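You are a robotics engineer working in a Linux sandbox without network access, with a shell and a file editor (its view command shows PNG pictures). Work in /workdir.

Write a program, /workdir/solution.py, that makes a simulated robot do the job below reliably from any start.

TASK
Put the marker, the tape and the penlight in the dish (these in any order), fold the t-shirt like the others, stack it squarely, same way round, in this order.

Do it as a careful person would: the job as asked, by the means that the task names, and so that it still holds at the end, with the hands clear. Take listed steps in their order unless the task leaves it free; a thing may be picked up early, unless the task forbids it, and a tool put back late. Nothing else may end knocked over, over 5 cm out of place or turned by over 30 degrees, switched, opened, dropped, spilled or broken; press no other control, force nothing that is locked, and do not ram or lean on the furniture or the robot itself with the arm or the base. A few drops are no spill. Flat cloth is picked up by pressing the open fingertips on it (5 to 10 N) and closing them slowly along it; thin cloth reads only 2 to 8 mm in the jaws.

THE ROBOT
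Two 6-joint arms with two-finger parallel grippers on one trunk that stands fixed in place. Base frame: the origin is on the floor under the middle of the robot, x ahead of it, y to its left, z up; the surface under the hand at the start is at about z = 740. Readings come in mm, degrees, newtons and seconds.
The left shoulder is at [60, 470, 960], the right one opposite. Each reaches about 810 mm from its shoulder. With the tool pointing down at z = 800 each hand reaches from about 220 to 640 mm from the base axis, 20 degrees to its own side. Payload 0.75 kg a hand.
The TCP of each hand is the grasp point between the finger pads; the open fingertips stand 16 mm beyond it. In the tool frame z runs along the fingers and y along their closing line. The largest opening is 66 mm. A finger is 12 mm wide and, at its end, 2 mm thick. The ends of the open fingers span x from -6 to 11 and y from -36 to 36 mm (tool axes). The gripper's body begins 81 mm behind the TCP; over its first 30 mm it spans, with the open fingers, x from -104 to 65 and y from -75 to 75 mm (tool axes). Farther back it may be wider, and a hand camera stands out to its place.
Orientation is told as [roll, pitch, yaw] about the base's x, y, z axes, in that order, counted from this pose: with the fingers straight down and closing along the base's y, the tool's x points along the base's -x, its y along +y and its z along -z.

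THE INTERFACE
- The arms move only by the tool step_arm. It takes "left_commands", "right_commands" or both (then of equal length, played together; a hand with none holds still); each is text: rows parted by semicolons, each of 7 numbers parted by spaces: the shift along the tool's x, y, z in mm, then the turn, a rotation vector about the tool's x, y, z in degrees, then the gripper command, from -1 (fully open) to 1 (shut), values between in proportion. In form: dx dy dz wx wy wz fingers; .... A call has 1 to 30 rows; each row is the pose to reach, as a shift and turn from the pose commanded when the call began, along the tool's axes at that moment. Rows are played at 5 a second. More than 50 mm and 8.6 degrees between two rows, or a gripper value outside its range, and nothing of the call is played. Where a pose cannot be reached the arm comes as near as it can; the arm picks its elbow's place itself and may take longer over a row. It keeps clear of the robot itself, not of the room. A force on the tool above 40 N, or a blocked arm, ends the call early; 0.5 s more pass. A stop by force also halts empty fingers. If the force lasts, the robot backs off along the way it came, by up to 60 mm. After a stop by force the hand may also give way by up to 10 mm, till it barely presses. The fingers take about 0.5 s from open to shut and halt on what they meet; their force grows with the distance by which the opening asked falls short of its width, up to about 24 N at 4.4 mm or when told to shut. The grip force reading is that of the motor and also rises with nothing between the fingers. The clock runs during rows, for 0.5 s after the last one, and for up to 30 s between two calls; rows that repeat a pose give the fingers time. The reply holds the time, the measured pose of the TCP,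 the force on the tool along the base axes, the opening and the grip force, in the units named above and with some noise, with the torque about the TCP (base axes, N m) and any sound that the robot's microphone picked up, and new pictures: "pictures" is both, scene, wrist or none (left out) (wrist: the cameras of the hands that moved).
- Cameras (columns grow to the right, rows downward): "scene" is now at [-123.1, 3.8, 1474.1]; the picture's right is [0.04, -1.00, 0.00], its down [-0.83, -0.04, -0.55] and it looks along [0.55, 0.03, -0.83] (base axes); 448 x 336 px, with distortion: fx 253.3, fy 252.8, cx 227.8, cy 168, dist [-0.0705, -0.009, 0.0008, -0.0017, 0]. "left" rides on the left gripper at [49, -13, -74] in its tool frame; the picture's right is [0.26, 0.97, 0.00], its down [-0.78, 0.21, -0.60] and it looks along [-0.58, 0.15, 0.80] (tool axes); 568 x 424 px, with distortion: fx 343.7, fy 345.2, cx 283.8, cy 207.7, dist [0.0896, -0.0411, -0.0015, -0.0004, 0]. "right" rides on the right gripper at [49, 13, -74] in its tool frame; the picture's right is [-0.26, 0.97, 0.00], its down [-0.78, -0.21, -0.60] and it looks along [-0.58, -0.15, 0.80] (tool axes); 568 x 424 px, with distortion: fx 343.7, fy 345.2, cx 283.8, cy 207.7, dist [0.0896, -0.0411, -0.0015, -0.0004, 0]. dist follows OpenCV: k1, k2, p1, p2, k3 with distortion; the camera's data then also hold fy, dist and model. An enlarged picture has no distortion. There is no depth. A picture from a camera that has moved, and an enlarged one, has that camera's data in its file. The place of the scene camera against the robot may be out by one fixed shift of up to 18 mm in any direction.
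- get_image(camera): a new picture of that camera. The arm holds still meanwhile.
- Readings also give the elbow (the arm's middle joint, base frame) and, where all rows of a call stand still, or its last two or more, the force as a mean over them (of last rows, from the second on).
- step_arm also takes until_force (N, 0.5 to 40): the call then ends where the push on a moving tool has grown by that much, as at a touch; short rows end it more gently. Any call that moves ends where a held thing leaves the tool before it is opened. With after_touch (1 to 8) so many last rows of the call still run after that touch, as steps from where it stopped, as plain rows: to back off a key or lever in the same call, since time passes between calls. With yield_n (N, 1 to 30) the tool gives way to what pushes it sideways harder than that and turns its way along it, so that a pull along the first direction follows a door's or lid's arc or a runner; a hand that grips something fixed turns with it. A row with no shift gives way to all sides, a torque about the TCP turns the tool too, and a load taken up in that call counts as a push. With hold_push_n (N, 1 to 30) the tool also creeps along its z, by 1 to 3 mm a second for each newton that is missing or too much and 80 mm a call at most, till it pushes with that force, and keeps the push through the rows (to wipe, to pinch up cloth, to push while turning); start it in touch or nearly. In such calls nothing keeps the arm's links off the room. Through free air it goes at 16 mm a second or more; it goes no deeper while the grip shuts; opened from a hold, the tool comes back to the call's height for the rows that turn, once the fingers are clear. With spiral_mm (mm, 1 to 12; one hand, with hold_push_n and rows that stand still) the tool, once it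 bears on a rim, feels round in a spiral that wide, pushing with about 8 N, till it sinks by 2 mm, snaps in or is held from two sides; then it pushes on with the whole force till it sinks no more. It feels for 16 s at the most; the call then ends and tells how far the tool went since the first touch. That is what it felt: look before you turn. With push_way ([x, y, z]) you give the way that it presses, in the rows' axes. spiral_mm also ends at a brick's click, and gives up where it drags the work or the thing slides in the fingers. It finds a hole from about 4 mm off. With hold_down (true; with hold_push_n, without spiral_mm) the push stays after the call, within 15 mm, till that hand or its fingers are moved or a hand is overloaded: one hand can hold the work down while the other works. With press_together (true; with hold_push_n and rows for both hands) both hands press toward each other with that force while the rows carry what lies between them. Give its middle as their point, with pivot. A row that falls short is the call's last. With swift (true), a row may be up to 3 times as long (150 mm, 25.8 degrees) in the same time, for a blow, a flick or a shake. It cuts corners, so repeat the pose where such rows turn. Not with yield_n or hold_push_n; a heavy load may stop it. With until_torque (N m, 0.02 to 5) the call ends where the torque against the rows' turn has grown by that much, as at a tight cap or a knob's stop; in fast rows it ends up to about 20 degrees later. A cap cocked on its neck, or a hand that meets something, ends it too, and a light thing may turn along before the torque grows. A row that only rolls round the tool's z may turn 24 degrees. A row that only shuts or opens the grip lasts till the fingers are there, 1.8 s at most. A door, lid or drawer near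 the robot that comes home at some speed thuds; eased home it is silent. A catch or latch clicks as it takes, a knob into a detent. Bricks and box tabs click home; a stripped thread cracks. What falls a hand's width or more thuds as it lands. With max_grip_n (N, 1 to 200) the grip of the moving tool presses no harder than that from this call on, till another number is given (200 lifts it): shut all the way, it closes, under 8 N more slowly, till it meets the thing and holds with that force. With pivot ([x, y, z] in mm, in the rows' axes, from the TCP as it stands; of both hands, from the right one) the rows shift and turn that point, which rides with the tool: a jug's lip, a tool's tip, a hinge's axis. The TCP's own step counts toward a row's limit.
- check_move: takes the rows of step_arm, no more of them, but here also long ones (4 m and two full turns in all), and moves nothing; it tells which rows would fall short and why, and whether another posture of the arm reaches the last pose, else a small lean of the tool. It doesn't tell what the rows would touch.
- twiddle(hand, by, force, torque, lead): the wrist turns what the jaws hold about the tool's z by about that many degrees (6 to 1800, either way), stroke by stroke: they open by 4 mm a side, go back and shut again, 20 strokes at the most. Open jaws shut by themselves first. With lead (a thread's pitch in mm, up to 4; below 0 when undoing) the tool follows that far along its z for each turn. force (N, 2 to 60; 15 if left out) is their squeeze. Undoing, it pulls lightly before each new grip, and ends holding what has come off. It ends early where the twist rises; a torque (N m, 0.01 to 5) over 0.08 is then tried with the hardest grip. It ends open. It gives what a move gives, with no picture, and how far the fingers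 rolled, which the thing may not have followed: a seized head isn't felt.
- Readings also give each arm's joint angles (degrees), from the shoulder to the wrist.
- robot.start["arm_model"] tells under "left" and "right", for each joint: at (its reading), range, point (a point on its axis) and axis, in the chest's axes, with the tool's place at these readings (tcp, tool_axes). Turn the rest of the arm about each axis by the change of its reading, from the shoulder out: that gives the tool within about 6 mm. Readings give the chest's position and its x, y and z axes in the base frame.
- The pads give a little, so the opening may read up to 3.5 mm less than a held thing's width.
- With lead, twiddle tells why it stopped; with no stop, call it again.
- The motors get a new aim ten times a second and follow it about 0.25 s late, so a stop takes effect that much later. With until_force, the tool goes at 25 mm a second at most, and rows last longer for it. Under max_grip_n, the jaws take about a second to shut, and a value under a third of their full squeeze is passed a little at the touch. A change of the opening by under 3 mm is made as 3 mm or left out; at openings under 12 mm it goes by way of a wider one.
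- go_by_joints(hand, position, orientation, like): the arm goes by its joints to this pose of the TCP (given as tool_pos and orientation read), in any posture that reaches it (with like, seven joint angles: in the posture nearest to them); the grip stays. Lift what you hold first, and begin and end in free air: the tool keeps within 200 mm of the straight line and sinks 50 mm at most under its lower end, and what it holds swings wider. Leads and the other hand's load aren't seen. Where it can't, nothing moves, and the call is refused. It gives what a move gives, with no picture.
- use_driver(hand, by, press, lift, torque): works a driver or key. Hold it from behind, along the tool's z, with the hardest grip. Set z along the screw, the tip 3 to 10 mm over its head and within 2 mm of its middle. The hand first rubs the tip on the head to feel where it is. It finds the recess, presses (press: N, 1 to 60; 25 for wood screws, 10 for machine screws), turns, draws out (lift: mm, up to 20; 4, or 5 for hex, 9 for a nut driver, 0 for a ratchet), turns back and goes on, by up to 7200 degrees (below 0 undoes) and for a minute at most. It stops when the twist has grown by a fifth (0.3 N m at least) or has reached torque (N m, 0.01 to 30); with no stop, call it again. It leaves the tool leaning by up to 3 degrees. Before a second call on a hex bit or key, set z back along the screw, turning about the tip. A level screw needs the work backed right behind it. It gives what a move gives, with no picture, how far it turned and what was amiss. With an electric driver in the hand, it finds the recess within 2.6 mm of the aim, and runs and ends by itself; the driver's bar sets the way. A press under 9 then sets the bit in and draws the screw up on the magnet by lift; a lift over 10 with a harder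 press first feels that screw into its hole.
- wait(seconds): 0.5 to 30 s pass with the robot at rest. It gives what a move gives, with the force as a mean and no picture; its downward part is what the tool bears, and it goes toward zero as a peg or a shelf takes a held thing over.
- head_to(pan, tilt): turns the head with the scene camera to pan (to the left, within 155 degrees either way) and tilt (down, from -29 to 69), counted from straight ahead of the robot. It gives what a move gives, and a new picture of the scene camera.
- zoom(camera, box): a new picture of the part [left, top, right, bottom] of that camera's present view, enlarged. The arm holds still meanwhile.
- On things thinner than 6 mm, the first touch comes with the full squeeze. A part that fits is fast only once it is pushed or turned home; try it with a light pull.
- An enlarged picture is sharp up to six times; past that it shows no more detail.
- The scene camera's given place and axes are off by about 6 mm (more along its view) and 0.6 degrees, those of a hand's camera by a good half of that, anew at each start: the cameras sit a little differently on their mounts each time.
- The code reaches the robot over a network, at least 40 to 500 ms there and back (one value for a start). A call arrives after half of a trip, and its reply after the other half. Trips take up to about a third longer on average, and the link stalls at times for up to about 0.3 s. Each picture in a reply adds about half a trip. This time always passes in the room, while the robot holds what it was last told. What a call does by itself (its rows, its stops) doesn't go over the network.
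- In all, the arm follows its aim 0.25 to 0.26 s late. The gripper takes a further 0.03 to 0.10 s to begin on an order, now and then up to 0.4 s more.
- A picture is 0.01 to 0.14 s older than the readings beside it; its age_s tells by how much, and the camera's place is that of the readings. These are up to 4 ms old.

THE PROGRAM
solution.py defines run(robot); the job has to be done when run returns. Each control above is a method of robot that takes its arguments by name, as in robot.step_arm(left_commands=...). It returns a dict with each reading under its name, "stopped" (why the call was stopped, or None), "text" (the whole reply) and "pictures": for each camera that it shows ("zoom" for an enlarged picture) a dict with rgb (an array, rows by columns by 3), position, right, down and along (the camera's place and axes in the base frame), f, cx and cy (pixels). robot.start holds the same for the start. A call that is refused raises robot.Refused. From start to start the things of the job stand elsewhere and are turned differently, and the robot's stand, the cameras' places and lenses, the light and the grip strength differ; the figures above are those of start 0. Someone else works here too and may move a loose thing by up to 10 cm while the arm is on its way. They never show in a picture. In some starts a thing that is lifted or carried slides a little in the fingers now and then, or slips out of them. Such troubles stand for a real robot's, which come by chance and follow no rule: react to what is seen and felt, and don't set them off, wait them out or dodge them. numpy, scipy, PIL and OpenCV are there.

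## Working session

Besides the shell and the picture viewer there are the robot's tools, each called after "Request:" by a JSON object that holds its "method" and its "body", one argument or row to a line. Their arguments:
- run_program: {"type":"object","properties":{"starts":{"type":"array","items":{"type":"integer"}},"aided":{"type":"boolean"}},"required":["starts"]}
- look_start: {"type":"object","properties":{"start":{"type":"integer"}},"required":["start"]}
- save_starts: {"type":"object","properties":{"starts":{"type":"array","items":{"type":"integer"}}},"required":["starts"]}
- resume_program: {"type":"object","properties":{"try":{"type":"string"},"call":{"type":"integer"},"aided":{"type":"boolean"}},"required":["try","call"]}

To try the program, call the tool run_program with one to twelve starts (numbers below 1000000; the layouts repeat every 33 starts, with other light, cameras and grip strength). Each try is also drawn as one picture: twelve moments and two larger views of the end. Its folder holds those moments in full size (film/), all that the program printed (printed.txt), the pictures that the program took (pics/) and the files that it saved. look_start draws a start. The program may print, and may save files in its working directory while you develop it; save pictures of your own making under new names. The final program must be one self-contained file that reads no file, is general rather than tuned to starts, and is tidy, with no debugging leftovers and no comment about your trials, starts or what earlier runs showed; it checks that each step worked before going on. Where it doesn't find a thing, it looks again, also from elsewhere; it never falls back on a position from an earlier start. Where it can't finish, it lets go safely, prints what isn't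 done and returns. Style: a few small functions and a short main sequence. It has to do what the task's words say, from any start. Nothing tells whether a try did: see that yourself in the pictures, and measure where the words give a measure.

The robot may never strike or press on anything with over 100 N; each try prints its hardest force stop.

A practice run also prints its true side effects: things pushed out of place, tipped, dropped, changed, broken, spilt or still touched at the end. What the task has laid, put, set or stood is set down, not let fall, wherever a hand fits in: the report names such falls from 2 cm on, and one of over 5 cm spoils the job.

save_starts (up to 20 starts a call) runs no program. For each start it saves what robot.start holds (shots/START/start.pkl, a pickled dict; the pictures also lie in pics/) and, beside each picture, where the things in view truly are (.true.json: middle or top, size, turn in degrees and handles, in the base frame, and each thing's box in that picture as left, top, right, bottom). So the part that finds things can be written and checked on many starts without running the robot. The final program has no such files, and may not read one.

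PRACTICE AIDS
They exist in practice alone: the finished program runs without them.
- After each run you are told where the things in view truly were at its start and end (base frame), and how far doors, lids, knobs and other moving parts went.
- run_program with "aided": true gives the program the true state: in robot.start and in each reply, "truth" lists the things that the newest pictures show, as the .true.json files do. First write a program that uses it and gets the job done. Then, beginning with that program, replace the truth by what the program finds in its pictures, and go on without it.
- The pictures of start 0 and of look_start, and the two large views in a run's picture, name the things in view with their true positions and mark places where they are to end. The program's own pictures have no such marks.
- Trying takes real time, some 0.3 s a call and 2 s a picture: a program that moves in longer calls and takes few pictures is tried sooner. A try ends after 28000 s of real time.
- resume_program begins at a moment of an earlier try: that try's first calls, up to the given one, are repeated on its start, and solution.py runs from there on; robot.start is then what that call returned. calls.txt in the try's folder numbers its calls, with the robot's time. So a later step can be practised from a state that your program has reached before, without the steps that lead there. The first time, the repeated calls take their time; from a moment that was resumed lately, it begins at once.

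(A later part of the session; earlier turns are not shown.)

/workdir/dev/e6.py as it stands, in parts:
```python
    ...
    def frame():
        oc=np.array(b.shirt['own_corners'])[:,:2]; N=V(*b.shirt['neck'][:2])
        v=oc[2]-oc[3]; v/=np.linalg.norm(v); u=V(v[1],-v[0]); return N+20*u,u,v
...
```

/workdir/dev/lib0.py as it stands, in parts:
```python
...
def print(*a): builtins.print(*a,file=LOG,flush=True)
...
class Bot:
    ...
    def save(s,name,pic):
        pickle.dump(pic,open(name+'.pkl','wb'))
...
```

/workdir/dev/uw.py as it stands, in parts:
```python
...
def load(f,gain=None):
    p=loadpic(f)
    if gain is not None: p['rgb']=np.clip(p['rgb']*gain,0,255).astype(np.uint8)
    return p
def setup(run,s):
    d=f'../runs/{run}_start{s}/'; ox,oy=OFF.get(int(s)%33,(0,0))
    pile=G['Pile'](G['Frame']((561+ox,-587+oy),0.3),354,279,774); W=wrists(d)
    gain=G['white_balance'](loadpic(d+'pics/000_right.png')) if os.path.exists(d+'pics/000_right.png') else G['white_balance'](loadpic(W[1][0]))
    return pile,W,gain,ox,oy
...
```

```bash
cd /workdir/dev; cat > /tmp/dr.py <<'E'
import sys; sys.path.insert(0,'/workdir/dev')
from uw import *
for d in sorted(glob.glob('../runs/03[24]_start*')):
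    run,s=re.match(r'.*/(\d+)_start(\d+)',d).groups()
    pile,W,gain,ox,oy=setup(run,s)
    txt=''; ref=None
    for f in W[-1]:
        b=load(f,gain); rgb=b['rgb'].astype(float); t=G['tint'](b)
        m=((t>1.0)&(rgb.max(2)>0.55*np.percentile(rgb.max(2),97))&(t<1.6)).astype(np.uint8)
        m=cv2.morphologyEx(m,cv2.MORPH_OPEN,np.ones((3,3),np.uint8))
        os_=[G['on_plane'](b,o,740) for o in G['patches'](m) if len(o)>100]
        o=np.concatenate(os_)
        o=o[(o[:,1]>-830+oy)&(o[:,0]>100+ox)&(o[:,0]<800)]
        far=o[(o[:,0]>570+ox)&(o[:,0]<640+ox)]; near=o[(o[:,0]<260+ox)]
        v=np.array([far[:,1].min() if len(far) else np.nan, near[:,1].min() if len(near) else np.nan, np.percentile(near[:,0],2) if len(near) else np.nan])
        if ref is None: ref=v; p0=np.array(b['position']); a0=np.array(b['along'])
        else: txt+=' | %s cam %s tilt %.1f'%(np.round(v-ref), np.round(b['position']-p0).astype(int), np.degrees(np.linalg.norm(b['along']-a0)))
    print(run,s,int(s)%33,txt)
E
python3 /tmp/dr.py
```

```text
032 2015 2  | [-0.  1. -0.] cam [0 0 1] tilt 0.1 | [-0.  1. -0.] cam [0 3 2] tilt 0.4
032 2025 12  | [ 0. -0.  1.] cam [ 0  1 -1] tilt 0.1 | [-0.  1.  0.] cam [ -1   4 -14] tilt 0.2
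032 2026 13  | [ 1. -1.  3.] cam [0 1 0] tilt 0.3 | [ 1. -0.  4.] cam [ -4   6 -21] tilt 0.2
032 2027 14  | [0. 1. 1.] cam [0 1 0] tilt 0.1 | [33.  1.  1.] cam [ -1   8 -16] tilt 0.1
032 2028 15  | [ 0. -0.  1.] cam [1 2 1] tilt 0.2 | [ 0. -1.  2.] cam [  0   6 -11] tilt 0.0
032 2029 16  | [ 0.  0. -1.] cam [-1  0  3] tilt 0.4 | [ 0. -0. -1.] cam [ -1   5 -10] tilt 0.2
032 2030 17  | [ 0. -1. -0.] cam [0 0 0] tilt 0.0 | [-1.  1. -1.] cam [  0   5 -12] tilt 0.4
032 2031 18  | [-1.  1. -0.] cam [-1  2  3] tilt 0.2 | [-0.  1. -1.] cam [  1  10 -19] tilt 0.2
032 2032 19  | [-0.  0. -0.] cam [ 0 -2  0] tilt 0.2 | [-0. -1. -1.] cam [-1 -4 -8] tilt 0.3
032 2033 20  | [-1. -1.  2.] cam [ 1 -1  0] tilt 0.2 | [-1.  0.  2.] cam [ 0  1 -5] tilt 0.1
032 2034 21  | [-0. -1. -1.] cam [ 1  1 -1] tilt 0.2 | [ 2. -1.  1.] cam [ -2   3 -13] tilt 0.3
032 2035 22  | [-0. -1. -0.] cam [ 1 -1  1] tilt 0.0 | [-1.  1. -1.] cam [  1   7 -14] tilt 0.2
034 2036 23  | [ 1. -0.  2.] cam [3 0 3] tilt 0.3 | [0. 0. 2.] cam [ 0  6 -2] tilt 0.1
034 2037 24  | [-1. -1. -0.] cam [ 2  0 -1] tilt 0.2 | [ 1.  1. -1.] cam [  2   4 -10] tilt 0.4
034 2038 25  | [-1.  0. -0.] cam [-2 -2  0] tilt 0.1 | [18. -1.  1.] cam [ -1   8 -20] tilt 0.1 | [32. -2.  3.] cam [ -1  14 -31] tilt 0.2
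034 2039 26  | [-0.  0.  3.] cam [ 2  0 -2] tilt 0.1 | [-1.  1.  4.] cam [  1   4 -14] tilt 0.2
034 2040 27  | [-0. -0. -0.] cam [2 0 1] tilt 0.1 | [ 0. -0. -0.] cam [  2   7 -13] tilt 0.1
034 2041 28  | [0. 0. 0.] cam [ 0  1 -1] tilt 0.3 | [-0.  1.  6.] cam [ -1   5 -13] tilt 0.1
034 2042 29  | [-0.  1. -1.] cam [-1  2  0] tilt 0.3 | [ 0. -0. -0.] cam [ -2   8 -12] tilt 0.5
034 2043 30  | [ 0.  1. -0.] cam [ 1 -1 -4] tilt 0.1 | [0. 0. 0.] cam [ -2   3 -14] tilt 0.4
034 2044 31  | [-0.  0. -0.] cam [ 0  0 -1] tilt 0.2 | [ 1.  0. -0.] cam [ -2   5 -15] tilt 0.3
034 2045 32  | [ 0. -0.  0.] cam [-1  1  0] tilt 0.1 | [ 3. -0.  2.] cam [  0   8 -19] tilt 0.1
034 2048 2  | [ 1. -2. -1.] cam [ 0 -1 -1] tilt 0.0 | [-0. -1. -1.] cam [-2  3  0] tilt 0.4
034 2067 21  | [0. 1. 0.] cam [1 2 0] tilt 0.2 | [ 1. -1.  0.] cam [-1  4 -9] tilt 0.0
```

```bash
cd /workdir/dev; sed -n 1,420p src/a_base.py
```

```text
"""Puts the marker, the tape and the penlight in the dish, folds the t-shirt and stacks it.

The dish is slid aside while the job lasts, to make room for the t-shirt, which lies face down. Both
hands fold its hem up to the chest, and each folds one side in. The folded t-shirt is drawn up to the
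pile and turned over onto it like a page, which leaves it face up with the collar on the far side;
then its corners are pulled onto the pile's. Lengths are in mm, angles in degrees.
"""
import math
import re
from collections import namedtuple
from contextlib import contextmanager

import cv2
import numpy as np
from scipy.optimize import least_squares
from scipy.spatial.transform import Rotation

TABLE = 740.0
SIDE = {'left': 1, 'right': -1}
DOWN = np.diag([-1.0, 1.0, -1.0])      # tool axes with the fingers straight down
TIP = np.array([2.5, 0.0, 16.0])       # middle of the fingertips in the tool frame
TIP_EDGE = np.array([6.0, 0.0, 0.0])   # from there to the corner that the head sees
OPEN, SHUT = 66.0, 0.0
EMPTY = 0.7                            # the most that the jaws read when shut on nothing
ARM_LENGTH = 585.0                     # from the shoulder to the wrist, nearly stretched
TRUNK_CLEARANCE = 262.0                # nearer than this x the hand has to lean back

TABLE_COLOUR = np.array([1.09, 1.0, 0.84])
# Hue range (OpenCV) and least saturation; length, width and height.
COLOURS = {'dish': (-8, 5, 120), 'penlight': (7, 15, 120), 'marker': (18, 32, 125),
           'tape': (45, 85, 60), 'cloth': (98, 125, 48)}
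SIZES = {'dish': (170, 140, 30), 'penlight': (96, 30, 19), 'marker': (127, 19, 20), 'tape': (57, 52, 26)}
# Places in the dish, along it and across it: where a thing is lowered, and where it is slid to then.
SLOTS = {'penlight': ((-12, 24), (-32, 38)), 'tape': ((38, -14), (54, 6)), 'marker': ((-4, -39), (-4, -42))}

Thing = namedtuple('Thing', 'centre yaw height', defaults=[0])
Hold = namedtuple('Hold', 'along height')      # of the fingertips, from the middle of a thing's underside


class Failed(Exception):
    """A step could not be done."""


# ---------------------------------------------------------------- geometry

def heading(angle):
    return np.array([math.cos(math.radians(angle)), math.sin(math.radians(angle))])


def bearing(vector):
    return math.degrees(math.atan2(vector[1], vector[0]))


def nearest_turn(angle, wanted, period=180):
    return (angle - wanted + period / 2) % period - period / 2 + wanted


def at(xy, z):
    return np.array([xy[0], xy[1], z], float)


def leaned(axes, lean, toward):
    """The tool tilted so that its fingers point by `lean` toward the bearing `toward`."""
    return Rotation.from_rotvec(lean * at(heading(toward - 90), 0), degrees=True).as_matrix() @ axes


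def turned(axes, yaw):
    return Rotation.from_euler('z', yaw, degrees=True).as_matrix() @ axes


def tool(yaw, lean=0, toward=0):
    """Tool axes with the fingers closing across the bearing `yaw`."""
    return leaned(turned(DOWN, yaw), lean, toward)


def shoulder(hand):
    return np.array([60.0, 470.0 * SIDE[hand], 960.0])


def outward(hand, point):
    return bearing(point[:2] - shoulder(hand)[:2])


def stretch(hand, tip, axes):
    return np.linalg.norm(tip - 208 * axes[:, 2] - shoulder(hand))


def reaching(hand, tip, axes, toward=None):
    """The axes, tilted outward no more than it takes to reach the point."""
    toward = outward(hand, tip) if toward is None else toward
    for lean in range(80):
        if stretch(hand, tip, leaned(axes, lean, toward)) <= ARM_LENGTH:
            return leaned(axes, lean, toward)
    return leaned(axes, 45, toward)


def level(hand, tip, yaw):
    """Axes that close across `yaw` and reach the point with the two fingertips at nearly one height."""
    yaw = nearest_turn(yaw, outward(hand, tip))
    back = np.clip((TRUNK_CLEARANCE + 20 - tip[0]) * 0.3, 0, 18)
    return reaching(hand, tip, tool(yaw, back, 180), yaw + bearing(heading(outward(hand, tip) - yaw) * (1, 0.1)))


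def turn_between(hand, begin, end):
    """The rotation vector from one way point to the next that doesn't lead the wrist into its stop."""
    turn = Rotation.from_matrix(begin[1].T @ end[1]).as_rotvec()
    angle = np.linalg.norm(turn)
    halfway = begin[1] @ Rotation.from_rotvec(turn / 2).as_matrix()
    if angle > 2 and halfway[:2, 0] @ heading(outward(hand, (begin[0] + end[0]) / 2)) > 0:
        return turn * (1 - 2 * math.pi / angle)
    return turn


def lowest(axes, opening):
    """How far the lowest corner of the fingertips stands under their middle."""
    return 8.5 * abs(axes[2, 0]) + (opening / 2 + 2) * abs(axes[2, 1])


class Frame:
    """A t-shirt's axes on the table: d runs from the neck to the hem, w to the left."""

    def __init__(self, neck, yaw):
        self.neck, self.yaw = np.array(neck, float), yaw
        self.up, self.left = heading(yaw), heading(yaw + 90)

    def __call__(self, d, w, z=TABLE):
        return at(self.neck - d * self.up + w * self.left, z)

    def measure(self, points):
        offset = np.asarray(points)[..., :2] - self.neck
        return -offset @ self.up, offset @ self.left


# ---------------------------------------------------------------- arms

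class Arms:
    """Moves the fingertips through way points (tip, axes, opening); None keeps a value."""

    def __init__(self, robot):
        self.robot, self.reply = robot, robot.start
        self.aim = {hand: (self.tip(hand), self.axes(hand), OPEN) for hand in SIDE}

    def axes(self, hand):
        return Rotation.from_euler('xyz', self.reply[hand + '_orientation'], degrees=True).as_matrix() @ DOWN

    def tip(self, hand):
        return np.array(self.reply[hand + '_tool_pos']) + self.axes(hand) @ TIP

    def width(self, hand):
        return self.reply[hand + '_width']

    def plan(self, ways, step):
        """Rows that lead through the way points, as many for one hand as for the other."""
        poses = {hand: [self.aim[hand]] for hand in ways}
        for goals in zip(*ways.values()):
            legs = {}
            for hand, goal in zip(ways, goals):
                begin = poses[hand][-1]
                end = [b if g is None else g for b, g in zip(begin, (*goal, None, None))]
                legs[hand] = begin, end, turn_between(hand, begin, end)
            count = math.ceil(max(max(np.linalg.norm(end[0] - begin[0]) / step, np.linalg.norm(turn) / 0.14, 1)
                                  for begin, end, turn in legs.values()) - 1e-6)
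            for hand, (begin, end, turn) in legs.items():
                poses[hand] += [(begin[0] + f * (end[0] - begin[0]),
                                 begin[1] @ Rotation.from_rotvec(f * turn).as_matrix(),
                                 begin[2] + f * (end[2] - begin[2])) for f in np.linspace(0, 1, count + 1)[1:]]
        return {hand: rows[1:] for hand, rows in poses.items()}

    def move(self, ways, step=47, hold=0):
        """Returns whether the way was played to its end; rows that fall short are passed over."""
        ways = {hand: rows + rows[-1:] * hold for hand, rows in self.plan(ways, step).items()}
        for _ in range(10):
            poses = self.plan(ways, step)
            played = self.play({hand: rows[:21] for hand, rows in poses.items()})
            ways = {hand: rows[played:] for hand, rows in poses.items() if rows[played:]}
            if self.reply['stopped'] or not ways:
                break
        return not self.reply['stopped'] and not ways

    def play(self, poses, **options):
        """Sends one call and returns how many of its rows were played: it ends at a row that falls short."""
        commands = {}
        for hand, rows in poses.items():
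            tip0, axes0, _ = self.aim[hand]
            commands[hand + '_commands'] = '; '.join(' '.join('%.3f' % value for value in (
                *(axes0.T @ (tip - axes @ TIP - tip0) + TIP),
                *Rotation.from_matrix(axes0.T @ axes).as_rotvec(degrees=True),
                1 - 2 * opening / OPEN)) for tip, axes, opening in rows)
        self.reply = self.robot.step_arm(**commands, **options)
        short = re.search(r'out of reach\D*(\d+)', self.reply['text'])
        played = int(short[1]) if short else len(rows)
        if self.reply['stopped'] or short: note('STOP', self.reply['t'], self.reply['stopped'], len(rows), [l[:250] for l in self.reply['text'].split('\n') if 'out of reach' in l], {h: (np.round(poses[h][played - 1][0]), np.round(self.tip(h) - poses[h][played - 1][0])) for h in poses})  # dev
        for hand, rows in poses.items():
            tip, axes, opening = rows[played - 1]
            if self.reply['stopped'] or (short and np.linalg.norm(self.tip(hand) - tip) > 12):
                tip, axes = self.tip(hand), self.axes(hand)
            self.aim[hand] = tip, axes, opening
        return played

    def approach(self, tips, step=14):
        """Goes the rest of the way from where the soft joints have really got to."""
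        return self.move({hand: [(self.aim[hand][0] + tip - self.tip(hand),)] for hand, tip in tips.items()}, step, 1)

    def settle(self, hand, tip):
        """Comes down to a point until it is met, each time from above, so that the joints stick alike."""
        for _ in range(3):
            error = tip - self.tip(hand)
            if np.linalg.norm(error) < 2.5:
                break
            self.move({hand: [(self.aim[hand][0] + error + (0, 0, 25),), (self.aim[hand][0] + error,)]}, 14, 1)

    def lower(self, hand, tip):
        """Lets the hand down to a point. Returns how far above it the hand stays."""
        self.approach({hand: tip})
        for _ in range(2):
            above = self.tip(hand)[2] - tip[2]
            if above > 2:
                self.move({hand: [(self.aim[hand][0] - (0, 0, min(above, 6)),)]}, hold=2)
        return self.tip(hand)[2] - tip[2]

    def shift(self, hands, *offsets, step=47):
        return self.move({hand: [(self.aim[hand][0] + offset,) for offset in offsets] for hand in hands}, step)

    def feel(self, offsets, force):
        """Moves the hands slowly by their offsets until the push on one has grown by `force`."""
        ways = {hand: [(self.aim[hand][0] + offset,)] for hand, offset in offsets.items()}
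        self.play(self.plan(ways, 5), until_force=force)

    def grip(self, hands, opening):
        return self.move({hand: [(None, None, opening)] for hand in hands}, hold=1)

    def rise(self, hands, *offsets):
        """Like shift, but the empty hands tilt outward where they would come near full stretch."""
        return self.move({hand: [(self.aim[hand][0] + offset, reaching(hand, self.aim[hand][0] + offset, self.aim[hand][1]))
                                 for offset in offsets] for hand in hands})

    def park(self, hands=SIDE):
        """Raises the hands and takes them out of the head's view."""
        for _ in range(3):
            ways = {}
            for hand in hands:
                tip, axes, _ = self.aim[hand]
                above = at(tip + 0.08 * (shoulder(hand) - tip), max(tip[2], 900))
                ways[hand] = [(above, reaching(hand, above, axes)), (at((330, 660 * SIDE[hand]), 1070), tool(0))]
            if self.move(ways):
                return
        raise Failed('the hands could not be taken clear')

    def leave_off(self):
        """Lowers whatever the hands still hold until it touches, lets go and takes them clear."""
        for hand in SIDE:
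            if self.aim[hand][2] == SHUT and self.width(hand) > EMPTY:
                self.move({hand: [(at(self.tip(hand), min(self.tip(hand)[2], TABLE + 90)),)]}, 20)
                self.feel({hand: (0, 0, TABLE + 8 - self.tip(hand)[2])}, 15)
                self.grip([hand], min(self.width(hand) + 30, OPEN))
        self.park()


# ---------------------------------------------------------------- eyes

def project(picture, points):
    offset = np.asarray(points, float) - picture['position']
    depth = offset @ picture['along']
    return np.stack([picture['cx'] + picture['f'] * (offset @ picture['right']) / depth,
                     picture['cy'] + picture['f'] * (offset @ picture['down']) / depth], -1)


def on_plane(picture, pixels, z):
    slopes = (np.reshape(pixels, (-1, 2)) - [picture['cx'], picture['cy']]) / picture['f']
    rays = slopes @ np.array([picture['right'], picture['down']]) + picture['along']
    return (picture['position'] + rays * (z - picture['position'][2]) / rays[:, 2:])[:, :2].astype(np.float32)


def sampled(picture, points):
    """The picture's colours at a grid of points."""
    pixels = project(picture, points).astype(np.float32)
    return cv2.remap(cv2.GaussianBlur(picture['rgb'], (0, 0), 1), pixels, None, cv2.INTER_LINEAR)


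def grid(xs, ys, z):
    x, y = np.meshgrid(xs, ys, indexing='ij')
    return np.dstack([x, y, np.full(x.shape, z)])


def white_balance(picture):
    """The gains that take a camera's colour cast out, judged by the bare table."""
    rgb = sampled(picture, grid(np.arange(250, 850, 5.0), np.arange(-700, 700, 5.0), TABLE)).reshape(-1, 3) + 1.0
    table = rgb[(abs(rgb[:, 0] / rgb[:, 2] - 1.38) < 0.38) & (rgb[:, 1] > 95) & (rgb.max(1) < 250)]
    return TABLE_COLOUR / np.median(table / table[:, 1:2], axis=0) if len(table) > 150 else np.ones(3)


def corrected(picture, error):
    """The picture with its camera shifted by error[:3] and rotated by error[3:]."""
    turn = Rotation.from_rotvec(error[3:], degrees=True)
    return {**picture, 'position': picture['position'] + error[:3],
            **{axis: turn.apply(picture[axis]) for axis in ('right', 'down', 'along')}}


def patches(mask):
    """Outlines of a mask's patches, the largest first."""
    mask = cv2.morphologyEx(mask.astype(np.uint8), cv2.MORPH_OPEN, np.ones((3, 3), np.uint8))
    outlines = cv2.findContours(mask, cv2.RETR_EXTERNAL, cv2.CHAIN_APPROX_NONE)[0]
    return sorted((o for o in outlines if cv2.contourArea(o) > 30), key=cv2.contourArea, reverse=True)


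def coloured(picture, name):
    hsv = cv2.cvtColor(cv2.GaussianBlur(picture['rgb'], (0, 0), 0.8), cv2.COLOR_RGB2HSV).astype(int)
    low, high, saturation = COLOURS[name]
    return patches(((hsv[..., 0] - low) % 180 <= high - low) & (hsv[..., 1] >= saturation) & (hsv[..., 2] > 40))


def footprint(picture, outline, base, height):
    """What a block stands on: the overlap of its outline as cast on its bottom and on its top."""
    area, overlap = cv2.intersectConvexConvex(*(
        cv2.convexHull(on_plane(picture, outline, base + part * height)) for part in (0.12, 0.88)))
    if area < 150:
        return None
    centre, sides, yaw = cv2.minAreaRect(overlap)
    return Thing(np.array(centre), yaw if sides[0] >= sides[1] else yaw + 90, height), np.array(sorted(sides)[::-1])


def spot_thing(picture, name, base=TABLE, tolerance=1.0):
    """The patch or patches of the thing's colour that have its size, lying flat or else on its edge, if any."""
    length, width, height = SIZES[name]
    outlines = coloured(picture, name)
    outlines += [np.concatenate(outlines[:count]) for count in (2, 3) if count <= len(outlines)]
    for sides, tall in (((length, width), height), ((length, height), width)):
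        slack = 9 + 0.12 * np.array(sides)
        prints = filter(None, (footprint(picture, outline, base, tall) for outline in outlines))
        misfit, thing = min(((max(abs(size - sides) / slack), thing) for thing, size in prints),
                            key=lambda pair: pair[0], default=(2, None))
        if misfit < tolerance:
            return thing
        if name == 'dish':
            break
    return None


def spot_fingertip(picture, tip, axes):
    """The pixel where the dark, shut fingers end."""
    rgb = cv2.GaussianBlur(picture['rgb'], (0, 0), 1).astype(int)
    expected = project(picture, tip)
    along = expected - project(picture, tip - 30 * axes[:, 2])
    along /= np.linalg.norm(along)
    scale = picture['f'] / np.linalg.norm(tip - picture['position'])
    offset = (np.dstack(np.indices(rgb.shape[:2])[::-1]) - expected) / scale
    window = np.linalg.norm(offset, axis=2) < 45
    dark = (rgb.max(2) < 0.55 * np.percentile(rgb.max(2), 60)) & (np.ptp(rgb, axis=2) < 18)
    outlines = patches(dark & window)
    if not outlines:
        return None
    pixels = outlines[0][:, 0]
    return pixels[pixels @ along > (pixels @ along).max() - 2].mean(0)


class Eyes:
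    """Enlarged pictures in true colours; the head camera's place is corrected against the fingertips."""

    def __init__(self, robot):
        self.robot, self.error = robot, np.zeros(6)
        self.view = robot.head_to(pan=-8, tilt=50)['pictures']['scene']
        pictures = {**robot.start['pictures'], 'scene': self.view}
        self.gains = {camera: white_balance(picture) for camera, picture in pictures.items()}
        note('gains', {c: np.round(g, 2) for c, g in self.gains.items()})  # dev

    def enlarged(self, camera, box):
        reply = self.robot.zoom(camera=camera, box=[int(edge) for edge in box])
        if 'truth' in reply and camera == 'scene': truths(reply)  # dev
        picture = reply['pictures']['zoom']
        return {**picture, 'rgb': np.clip(picture['rgb'] * self.gains[camera], 0, 255).astype(np.uint8)}

    def look(self, centre, radius):
        """A picture of what lies within `radius` (one number, or along x and y) of a point."""
        corners = [np.array(centre) + at(np.array([a, b]) * radius, 0) for a in (-1, 1) for b in (-1, 1)]
        pixels = project(self.view, corners)
        size = self.view['rgb'].shape[1::-1]
        box = [*np.clip(pixels.min(0), 0, size), *np.clip(pixels.max(0), 0, size)]
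        self.last = corrected(self.enlarged('scene', box), self.error); return self.last  # dev
        return corrected(self.enlarged('scene', box), self.error)

    def from_hand(self, hand):
        height, width, _ = self.robot.start['pictures'][hand]['rgb'].shape
        return self.enlarged(hand, [0, 0, width, height])

    def calibrate(self, arms):
        sightings = []

        def misses(error):
            return np.array([(project(corrected(picture, error), tip) - pixel) * 900 / picture['f']
                             for picture, tip, pixel in sightings])

        for places in (((520, 330, 805), (390, -580, 830)), ((510, 140, 815), (540, -290, 810)),
                       ((340, 80, 815), (330, -200, 815)), ((340, 300, 810), (440, -220, 815))):
            arms.move({hand: [(np.add(place, (0, 0, 40)), tool(0), SHUT), (np.array(place, float),)]
                       for hand, place in zip(SIDE, places)}, hold=1)
            for hand in SIDE:
                tip = arms.tip(hand) + arms.axes(hand) @ TIP_EDGE
                picture = self.look(tip, 70)
                pixel = spot_fingertip(picture, tip, arms.axes(hand))
                if pixel is not None:
                    sightings.append((picture, tip, pixel))
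        if len(sightings) < 4:
            raise Failed('the head camera does not see the fingertips')
        self.error = least_squares(lambda e: np.r_[misses(e).ravel() / 2, e[:3] / 12, e[3:] / 0.5],
                                   np.zeros(6), loss='soft_l1').x
        note('calib', np.round(self.error, 1), np.round(misses(self.error)).tolist())  # dev
        if np.median(np.linalg.norm(misses(self.error), axis=1)) > 8:
            raise Failed('the head camera and the arms disagree')

    def search(self, name, near=None):
        """Looks for a thing where it was last, then part by part over the table."""
        parts = [(x, y, TABLE) for y in (380, -330, 20, -620) for x in (370, 680)]
        for centre in ([at(near, TABLE)] if near is not None else []) + parts:
            thing = spot_thing(self.look(centre, (230, 260)), name)
            if thing:
                return thing
        return None
```

```bash
cd /workdir/runs; for s in 2036 2039 2048; do echo == $s; head -3 034_start$s/calls.txt; grep -v -E "^[0-9]+ [0-9.]+ s (step_arm|zoom|head_to)$" 034_start$s/calls.txt | head; wc -l 034_start$s/calls.txt; done; cd ../dev; cat fc.py; cat sm.sh; cat var.py; cat build.sh; cat final.sh
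```

```text
== 2036
1 1.3 s head_to
2 4.3 s step_arm
3 4.5 s zoom
288 034_start2036/calls.txt
== 2039
1 1.4 s head_to
2 4.5 s step_arm
3 4.8 s zoom
280 034_start2039/calls.txt
== 2048
1 1.2 s head_to
2 4.1 s step_arm
3 4.2 s zoom
289 034_start2048/calls.txt
# far right corner close-ups: fc.py RUN:start,... cols w
from uw import *
ims=[]; w=int(sys.argv[3])
for rs in sys.argv[1].split(','):
    run,s=rs.split(':'); d=f'../runs/{run}_start{s}/'; W=wrists(d); ox,oy=OFF.get(int(s)%33,(0,0)); pile=G['Pile'](G['Frame']((561+ox,-587+oy),0.3),354,279,774)
    gain=G['white_balance'](loadpic(W[1][0])); b=load(W[-1][0],gain)
    for r in (1,len(W[-1])-1):
        c=load(W[-1][r],gain); under,over=G['outlines_on_pile'](b,c,pile,-1)
        sh=under[0]-G['patches_on'](pile,b,G['tint'](b)<0.78,pile.top-8)[0]; res=200/w
        im=ortho([c],z=pile.top+17,xr=(400+ox-sh[0],600+ox-sh[0]),yr=(-760+oy-sh[1],-560+oy-sh[1]),res=res,grid=False)[:w,:w].copy()
        im=np.clip(im*(170/np.median(im[im[...,2]>im[...,0]*1.3][:,2])),0,255).astype(np.uint8)
        cv2.polylines(im,[np.int32(np.c_[(-560+oy-under[:,1])/res,(600+ox-under[:,0])/res])],True,(255,0,0),1)
        ims.append(label(im,f'{s} r{r-1}'))
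sheet(ims,int(sys.argv[2]),'out/b.png')
#!/bin/bash
# sm.sh RUN starts : one compact block per start
for s in ${2//,/ }; do echo -n "== $s: "; grep -E " flap | side | pull | packet| corner| held|FAILED" ../runs/$1_start$s/log.txt | grep -v "flap {" | grep -v STOP | cut -c8-150 | sed -e 's/ insets//; s/near,far//; s/, /,/g; s/  */ /g; s/\. / /g; s/\.\]/]/g; s/\[ /[/g; s/flap right/fr/; s/flap left/fl/; s/^ side -1/\n   R/; s/ side 1/ L/' | sed -E 's/(f[rl] [0-9]+ [-0-9.]+) \[.*/\1/' | tr '\n' '|' | sed 's/|   R/\n   R/g; s/||/|/g'; echo; done
VAR={}
#!/bin/bash
cd /workdir/dev
cat src/dev_head.py ids.py var.py src/a_base.py src/b_items.py src/c_cloth.py src/d_main.py > ../solution.py
python3 -c "import ast;ast.parse(open('../solution.py').read())" && (python3 -m pyflakes ../solution.py 2>/dev/null; echo built)
#!/bin/bash
cd /workdir/dev
cat src/a_base.py src/b_items.py src/c_cloth.py src/d_main.py | grep -v '# dev$' > ../solution.py
python3 -c "import ast;ast.parse(open('../solution.py').read())" && (python3 lint.py; wc ../solution.py; grep -n -E "note\(|keep\(|state\(|TRUTH|globals|truth" ../solution.py; awk 'length>130' ../solution.py)
```

```bash
cd /workdir/dev; python3 fc.py 034:2036,034:2037,034:2039,034:2040,034:2041,034:2042,034:2043,034:2044,034:2045,034:2048,034:2067,032:2025 4 380; cp out/b.png out/c.png
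```

```text
(no output)
```

View /workdir/dev/out/c.png

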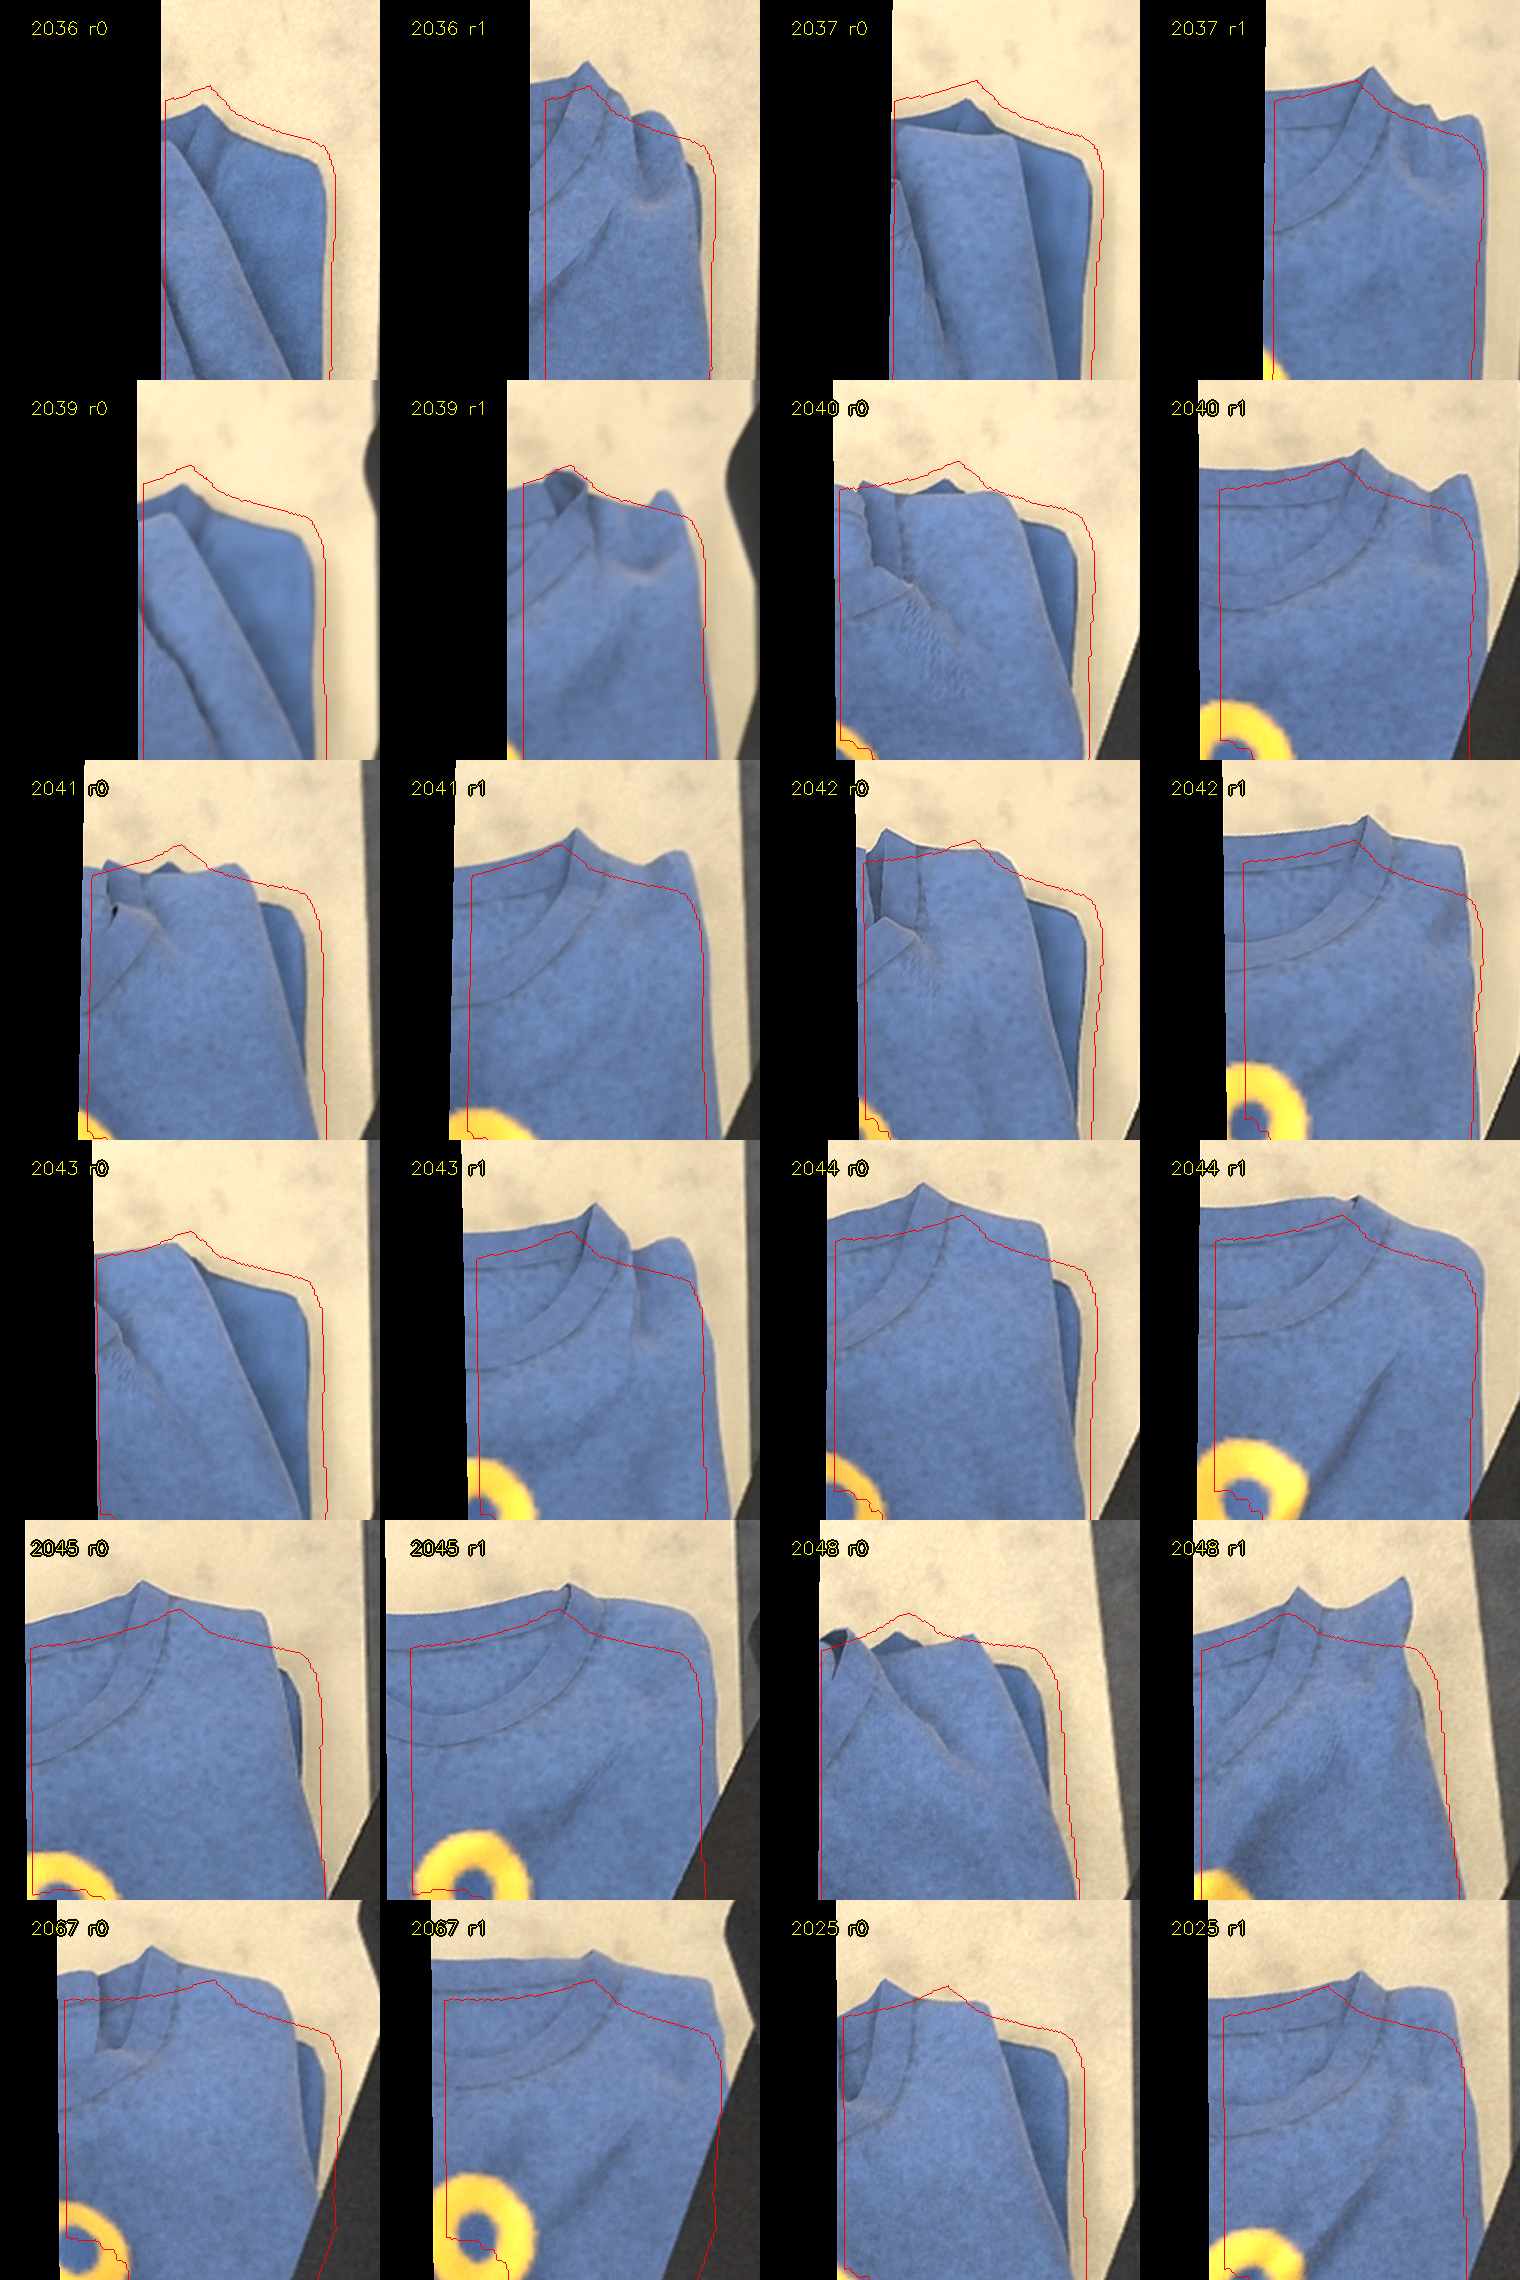

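```bash
cd /workdir/dev; cat ud.py; cat > /tmp/rg.py <<'E'
import sys; sys.path.insert(0,'/workdir/dev')
from uw import *
R=[]
for d in sorted(glob.glob('../runs/03[124]_start*')):
    run,s=re.match(r'.*/(\d+)_start(\d+)',d).groups()
    pile,W,gain,ox,oy=setup(run,s); row=[]
    for side in (-1,1):
        b=load(W[side][0],gain); c=load(W[side][1],gain)
        under=G['patches_on'](pile,b,G['tint'](b)<0.78,pile.top-8)
        surveyed=np.array([pile.frame(dd, side*pile.width/2)[:2] for dd in (pile.length+4,30)])
        cs=G['corners_of'](under,pile.frame,side); sh=(surveyed-cs).mean(0)
        v=cs[1]-cs[0]; row+=[*sh, math.degrees(math.atan2(v[1],v[0])), np.linalg.norm(v)]
        under,over=G['outlines_on_pile'](b,c,pile,side)
        def ins(d):
            try: return G['inset'](under,over,pile.frame,d,side)
            except Exception: return 100
        row+=[ins(70),ins(300),*G['end_insets'](under,over,pile.frame,side)]
    R.append(row); print(run,s,'%2d'%(int(s)%33),' '.join('%5.0f'%x if i%8!=2 else '%5.1f'%x for i,x in enumerate(row)))
R=np.array(R); np.save('/tmp/R.npy',R)
names='Rshx Rshw Ryaw Rlen Rfar Rnear Rend_n Rend_f Lshx Lshw Lyaw Llen Lfar Lnear Lend_n Lend_f'.split()
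C=np.corrcoef(R.T)
for k in (4,5,6,7,12,13): print(names[k],' '.join('%s %.2f'%(n,c) for n,c in zip(names,C[k]) if abs(c)>0.4 and n!=names[k]))
E
python3 /tmp/rg.py
```

```text
# the packet just before the turn, unaided runs: ud.py RUN starts cols w [back]
from uw import *
run=sys.argv[1]; w=int(sys.argv[4]); ims=[]; back=int(sys.argv[5]) if len(sys.argv)>5 else 2
for s in sys.argv[2].split(','):
    d=f'../runs/{run}_start{s}/'; W=wrists(d); fs=sorted(glob.glob(d+'pics/*_zoom.png')); ox,oy=OFF.get(int(s)%33,(0,0))
    p=loadpic(fs[fs.index(W[-1][1])-back])
    im=ortho([p],z=748,xr=(160+ox,600+ox),yr=(-560+oy,-120+oy),res=440/w,grid=False)[:w,:w]
    im=np.clip(im*(140/np.median(im[im[...,2]>im[...,0]*1.3][:,2])),0,255).astype(np.uint8)
    ims.append(label(im,s))
sheet(ims,int(sys.argv[3]),'out/b.png')Traceback (most recent call last):
  File "/tmp/rg.py", line 12, in <module>
    v=cs[1]-cs[0]; row+=[*sh, math.degrees(math.atan2(v[1],v[0])), np.linalg.norm(v)]
                              ^^^^
NameError: name 'math' is not defined. Did you forget to import 'math'?
```

```bash
cd /workdir/dev; sed -i 's/^import sys;/import sys, math;/' /tmp/rg.py; python3 /tmp/rg.py
```

```text
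031 2013  0   -11   -20  -1.5   319    17    20   -14    -3     2    -6  -0.4   318    -8   -35     7   -13
031 2014  1     2    -4   4.5   319    12    22     2   -10    -0    22   4.8   317    -5   -20     4    -3
031 2015  2   -19     9   6.8   329    13    30     6     1   -16    18   7.3   325    -7   -33     7    -2
031 2016  3   -15   -60   0.5   310    64    19   -12    31    18   -41   2.2   313   -11   -10    -9     1
031 2017  4    12    -3   0.8   318    15    11    11    11     9    23   1.2   314     8    -9     6    -8
031 2018  5    -9    -7  -2.3   321    11    37    -8     2    -1    -2  -1.0   318   -18   -25    11    -7
031 2019  6    -1    -3  -2.1   316    22    22    -4    -3    -0    10  -1.3   312    -8   -11     5   -10
031 2020  7   -17   -41   2.3   309    36    26   -10    15    11   -23   3.7   311   -12   -15   -12    -4
031 2021  8    -7   -22  -2.8   316    43    21     0    16     3   -12  -1.8   314    -6   -23     5    -9
031 2022  9    -1   -15   0.3   317    30    11    -4    12     6     3   0.9   315   -16   -12    -0    -2
031 2023 10    28    -5   1.7   320    22    20    13   -17    21    28   1.7   317   -13   -18     4    -9
031 2024 11    11    11   1.0   325    22    11     1   -11    -3    29   1.0   319   -13    -7    -3    -6
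032 2015  2   -19    10   6.8   329    12    23    13   -12   -17    18   7.2   325   -13   -26     2    -5
032 2025 12    -9    -6   1.4   315    31    21     5     3    -7     8   2.2   312   -13   -19    -1    -5
032 2026 13    -4   -17   2.4   313    32    28   -12    11     4     2   3.2   312   -16   -36     4    -6
032 2027 14   -16    -3   1.3   322    11    12     4    -7   -17     4   2.1   318    -9   -21     4    -3
032 2028 15    -2     1   2.4   319    12    14    -4    -2    -3    17   3.0   315    -8    -9     1    -9
032 2029 16    -6    -4  -2.1   312    28    12     2     2    -4     9  -1.1   309   -25   -25     3    -3
032 2030 17     3   -24  -1.6   317    33    17    -4    11    14    -5  -0.7   316    -8   -12     3    -6
032 2031 18    -3     4  -1.9   320    40    35     8    10    -8    11  -1.4   314   -27   -26     6     2
032 2032 19   -14    20   1.5   321    38    68    31     8   -23    24   2.2   316   -37   -37    -1    -3
032 2033 20    -9   -45   0.5   310    36    15   -11    16    17   -20   1.7   313    -2   -10    -6    -7
032 2034 21    33     4  -1.4   322    22    11     0   -16    18    37  -1.5   318    -7   -39    12    -9
032 2035 22    -5    -1  -4.5   321    11    26    -1    -8    -8     8  -3.5   316    -4   -14    11   -15
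034 2036 23   -15   -54  -1.0   307    57     5   -10    23    20   -30   0.9   310    -3    -5    -2    -7
034 2037 24    -9   -34  -2.2   313    37    23    -5    15    10   -20  -0.8   313    -8   -21     1    -8
034 2038 25     4    20   2.3   322    14    25    11   -11   -14    37   2.1   316    -8    -8     9    -8
034 2039 26    -7   -42   1.5   312    49    17    -1    15    17   -21   3.0   314    -2   -12    -3    -5
034 2040 27    -5    -5  -0.3   317    24    21    -3    12    -5     9   0.3   313    -4   -13    10   -11
034 2041 28    -7    -6   2.3   318    19    23     3    12    -5     9   3.1   315    -6    -7    -1    -8
034 2042 29    12   -21  -1.9   316    29    10    -9    -1    15     5  -1.5   314    -6    -6    -0    -6
034 2043 30     4   -17   1.7   311    41    11    12     8    11     7   2.3   310   -20   -19     2    -7
034 2044 31    13    -4  -0.9   323    16    21     1   -13     8    19  -0.6   319    -8   -19    11    -6
034 2045 32    -0    22   2.2   316    13    14     7   -12   -12    33   2.2   310   -11   -20    10    -4
034 2048  2   -14     5   6.7   321    11    22     6    13   -12    15   7.1   318   -12   -11     2    -2
034 2067 21    36    -2  -1.6   319    18    12    11   -14    21    32  -1.8   313   -15    -7    11    -8
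Rfar Rshw -0.74 Rlen -0.72 Rend_f 0.74 Lshx 0.48 Lshw -0.72 Llen -0.53 Lend_n -0.61
Rnear Rend_n 0.41 Lshx -0.52 Lfar -0.57 Lnear -0.50
Rend_n Rshw 0.67 Rlen 0.46 Rnear 0.41 Lshx -0.46 Lshw 0.65 Lfar -0.44
Rend_f Rshx -0.55 Rshw -0.70 Rlen -0.65 Rfar 0.74 Lshw -0.80 Llen -0.42 Lend_n -0.60
Lfar Rnear -0.57 Rend_n -0.44 Lnear 0.45 Lend_f -0.44
Lnear Rnear -0.50 Lfar 0.45
```

```bash
cd /workdir/runs; for l in 3 23 20 26 7 24 0 15 11 19 25 32 21 10; do for d in $(ls -d 0[23]*_start* ); do s=${d##*start}; if [ $((s%33)) = $l ] && [ -f $d/log.txt ]; then echo "L$l $d $(grep -m1 calib $d/log.txt | cut -c8-250 | tr -d ' ')"; fi; done | tail -1; done; tail -40 033_start*3/log.txt | cut -c1-220 | head -60
```

```text
L3 024_start36 calib[6.3-18.1-16.6-0.2-0.10.3][[-2.0,0.0],[0.0,-1.0],[2.0,-2.0],[-0.0,-0.0],[5.0,-0.0],[-1.0,2.0],[0.0,0.0],[-1.0,1.0]]
L23 033_start1013 calib[-3.3-10.8-12.10.1-0.61.1][[-2.0,-1.0],[-1.0,1.0],[-1.0,-1.0],[1.0,-1.0],[-0.0,1.0],[0.0,0.0],[7.0,6.0],[0.0,-1.0]]
L20 030_start1010 calib[-9.9-7.70.80.2-0.20.4][[-1.0,-1.0],[-3.0,1.0],[-3.0,-1.0],[2.0,-0.0],[-5.0,0.0],[2.0,-0.0],[5.0,4.0],[2.0,-0.0]]
L26 033_start1016 calib[-9.3-18.1-6.6-0.-0.1-0.][[-2.0,-1.0],[0.0,1.0],[1.0,-0.0],[0.0,-1.0],[1.0,0.0],[-1.0,0.0],[1.0,1.0],[-1.0,-0.0]]
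L7 030_start1030 calib[2.4-6.5-2.60.-0.-0.2][[1.0,0.0],[-1.0,-0.0],[-1.0,-1.0],[1.0,0.0],[-2.0,-2.0],[1.0,1.0],[-0.0,1.0],[1.0,1.0]]
L24 033_start1014 calib[1.65.-16.40.1-0.20.4][[-1.0,-1.0],[1.0,-0.0],[2.0,-1.0],[-1.0,-0.0],[4.0,-0.0],[-2.0,1.0],[0.0,2.0],[-2.0,-0.0]]
L0 024_start33 calib[-4.-17.3-10.1-0.20.10.9][[-26.0,12.0],[-0.0,3.0],[3.0,-4.0],[1.0,-0.0],[2.0,-5.0],[-1.0,-1.0],[0.0,16.0],[-0.0,-1.0]]
L15 020_start15 calib[-6.48.2-8.7-0.50.20.4][[-0.0,-0.0],[1.0,0.0],[-1.0,-0.0],[-0.0,1.0],[-2.0,-2.0],[-0.0,-1.0],[7.0,5.0],[-0.0,0.0]]
L11 024_start44 calib[-0.80.9-6.8-0.-0.-0.1][[0.0,-0.0],[-0.0,1.0],[-4.0,-1.0],[0.0,0.0],[-8.0,-2.0],[1.0,-0.0],[8.0,5.0],[0.0,0.0]]
L19 020_start19 calib[-1.1-5.9-15.8-0.5-0.80.3][[-3.0,-1.0],[0.0,0.0],[0.0,-1.0],[9.0,-2.0],[2.0,0.0],[-13.0,0.0],[6.0,5.0],[-10.0,0.0]]
L25 033_start1015 calib[-4.94.6-16.2-0.1-0.-0.1][[-1.0,-1.0],[4.0,1.0],[-0.0,-1.0],[-1.0,0.0],[1.0,-0.0],[-3.0,-1.0],[7.0,4.0],[-1.0,-0.0]]
L32 033_start1055 calib[3.63.25.4-0.30.-0.5][[3.0,1.0],[0.0,2.0],[-2.0,0.0],[1.0,-0.0],[-7.0,-2.0],[0.0,-1.0],[0.0,1.0],[0.0,-1.0]]
L21 033_start1011 calib[-4.9-14.9-4.3-0.0.20.4][[2.0,-1.0],[-5.0,1.0],[-0.0,0.0],[0.0,0.0],[-2.0,0.0],[3.0,-3.0],[-2.0,16.0],[2.0,-1.0]]
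L10 024_start43 calib[-19.5-19.-7.10.-0.10.5][[-1.0,-1.0],[-2.0,3.0],[-1.0,-0.0],[1.0,-0.0],[-2.0,1.0],[1.0,-3.0],[5.0,3.0],[1.0,-1.0]]
[ 935]  along [0, 148, 145, 143, 139, 138, 138, 142]
[ 935]  flap right 138 7.1 [218.  -9.]
[ 963]  along [0, 140, 138, 134, 132, 131, 128, 131]
[ 963]  flap right 138 -1.9 [218.   7.]
[1020]  press {'left': ([2.0, -0.3, 4.2], 13.9)}
[1126]  pinch {'left': 2.7} t 263.9
[1204]  along [115, 0, 114, 113, 113, 111, 108, 106]
[1204]  flap left 106 7.7 [222. -45.]
[1236]  along [107, 0, 95, 105, 104, 101, 97, 94]
[1236]  flap left 106 -1.5 [220. -58.]
[1318]  packet [118, 114, 108, -141, -133, -135] 241
[1318]  fold 497 turned 2.7 neck [562. -60.] [553.0, -61.0, 742.0]
[1318] flap {'own': [[483, -180, 759], [480, 34, 765], [358, -22, 758], [360, -138, 776]], 'nec': [553.0, -61.0, 742.0], 'top': 790.0, 'cor': [[540, 60, 743], [191, 42, 757], [198, -191, 762], [544, -202, 751]]} [[382, -
[1375]  press {'right': ([4.7, 2.7, 13.2], 23.4)}
[1459]  pinch {'right': 6.0} t 297.6
[1536]  fold 262 turned 3.3 neck [ 566. -320.] [553.0, -301.0, 742.0]
[1563]  fold 239 turned 3.3 neck [ 566. -320.] [554.0, -325.0, 742.0]
[1616] dragged {'own': [[485, -430, 760], [487, -222, 765], [365, -277, 757], [370, -395, 788]], 'nec': [558.0, -319.0, 742.0], 'top': 790.0, 'cor': [[547, -199, 742], [196, -219, 754], [212, -450, 759], [551, -445, 753]
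[1617]  corner [  6. 380.] 14
[1648]  press {'right': ([-0.0, -1.0, 1.4], 4.2)}
[1677]  press {'right': ([0.4, -1.4, 4.5], 13.7)}
[1735]  pinch {'right': 7.8} t 319.1
[2009]  side -1 insets [54, 36, 8, 7, 27] near,far [-14.  22.]
[2009]  side 1 insets [-1, 0, -3, -3, -4] near,far [-13.  -4.]
[2009]  pull 315 29 -4 25 12
[2009]  pull 60 61 -2 50 20
[2097]  ppinch [ 1. -1.  3.] 2 [2.0, -4.8, 6.9] 7.5
[2133]  held 3.9
[2263]  ppinch [ 1. -1.  5.] 2 [7.8, -6.1, 10.9] 3.9
[2287]  held 3.6
[2338]  side -1 insets [5, 2, -3, 0, 7] near,far [-5.  3.]
[2338]  side 1 insets [-4, -3, -4, 4, 3] near,far [-12.  -5.]
[2338]  keep 315 8 3 10 3
[2338]  keep 60 7 -4 10 8
[2341] end1 {'own': [[475, -464, 791], [486, -687, 787], [394, -537, 784], [354, -506, 780]], 'nec': [544.0, -586.0, 781.0], 'top': 818.0, 'cor': [[535, -441, 778], [203, -456, 794], [207, -714, 791], [542, -708, 782]]} 
[2341]  misfit 12
[2346]  stays [2. 9.]
[2348]  stays [2. 9.]
[2352] dish [293. 329.] 1 3 [  2. -51.] [ -2. -54.] [286.0, 334.0, 755.0]
[2357] done 390.9
```

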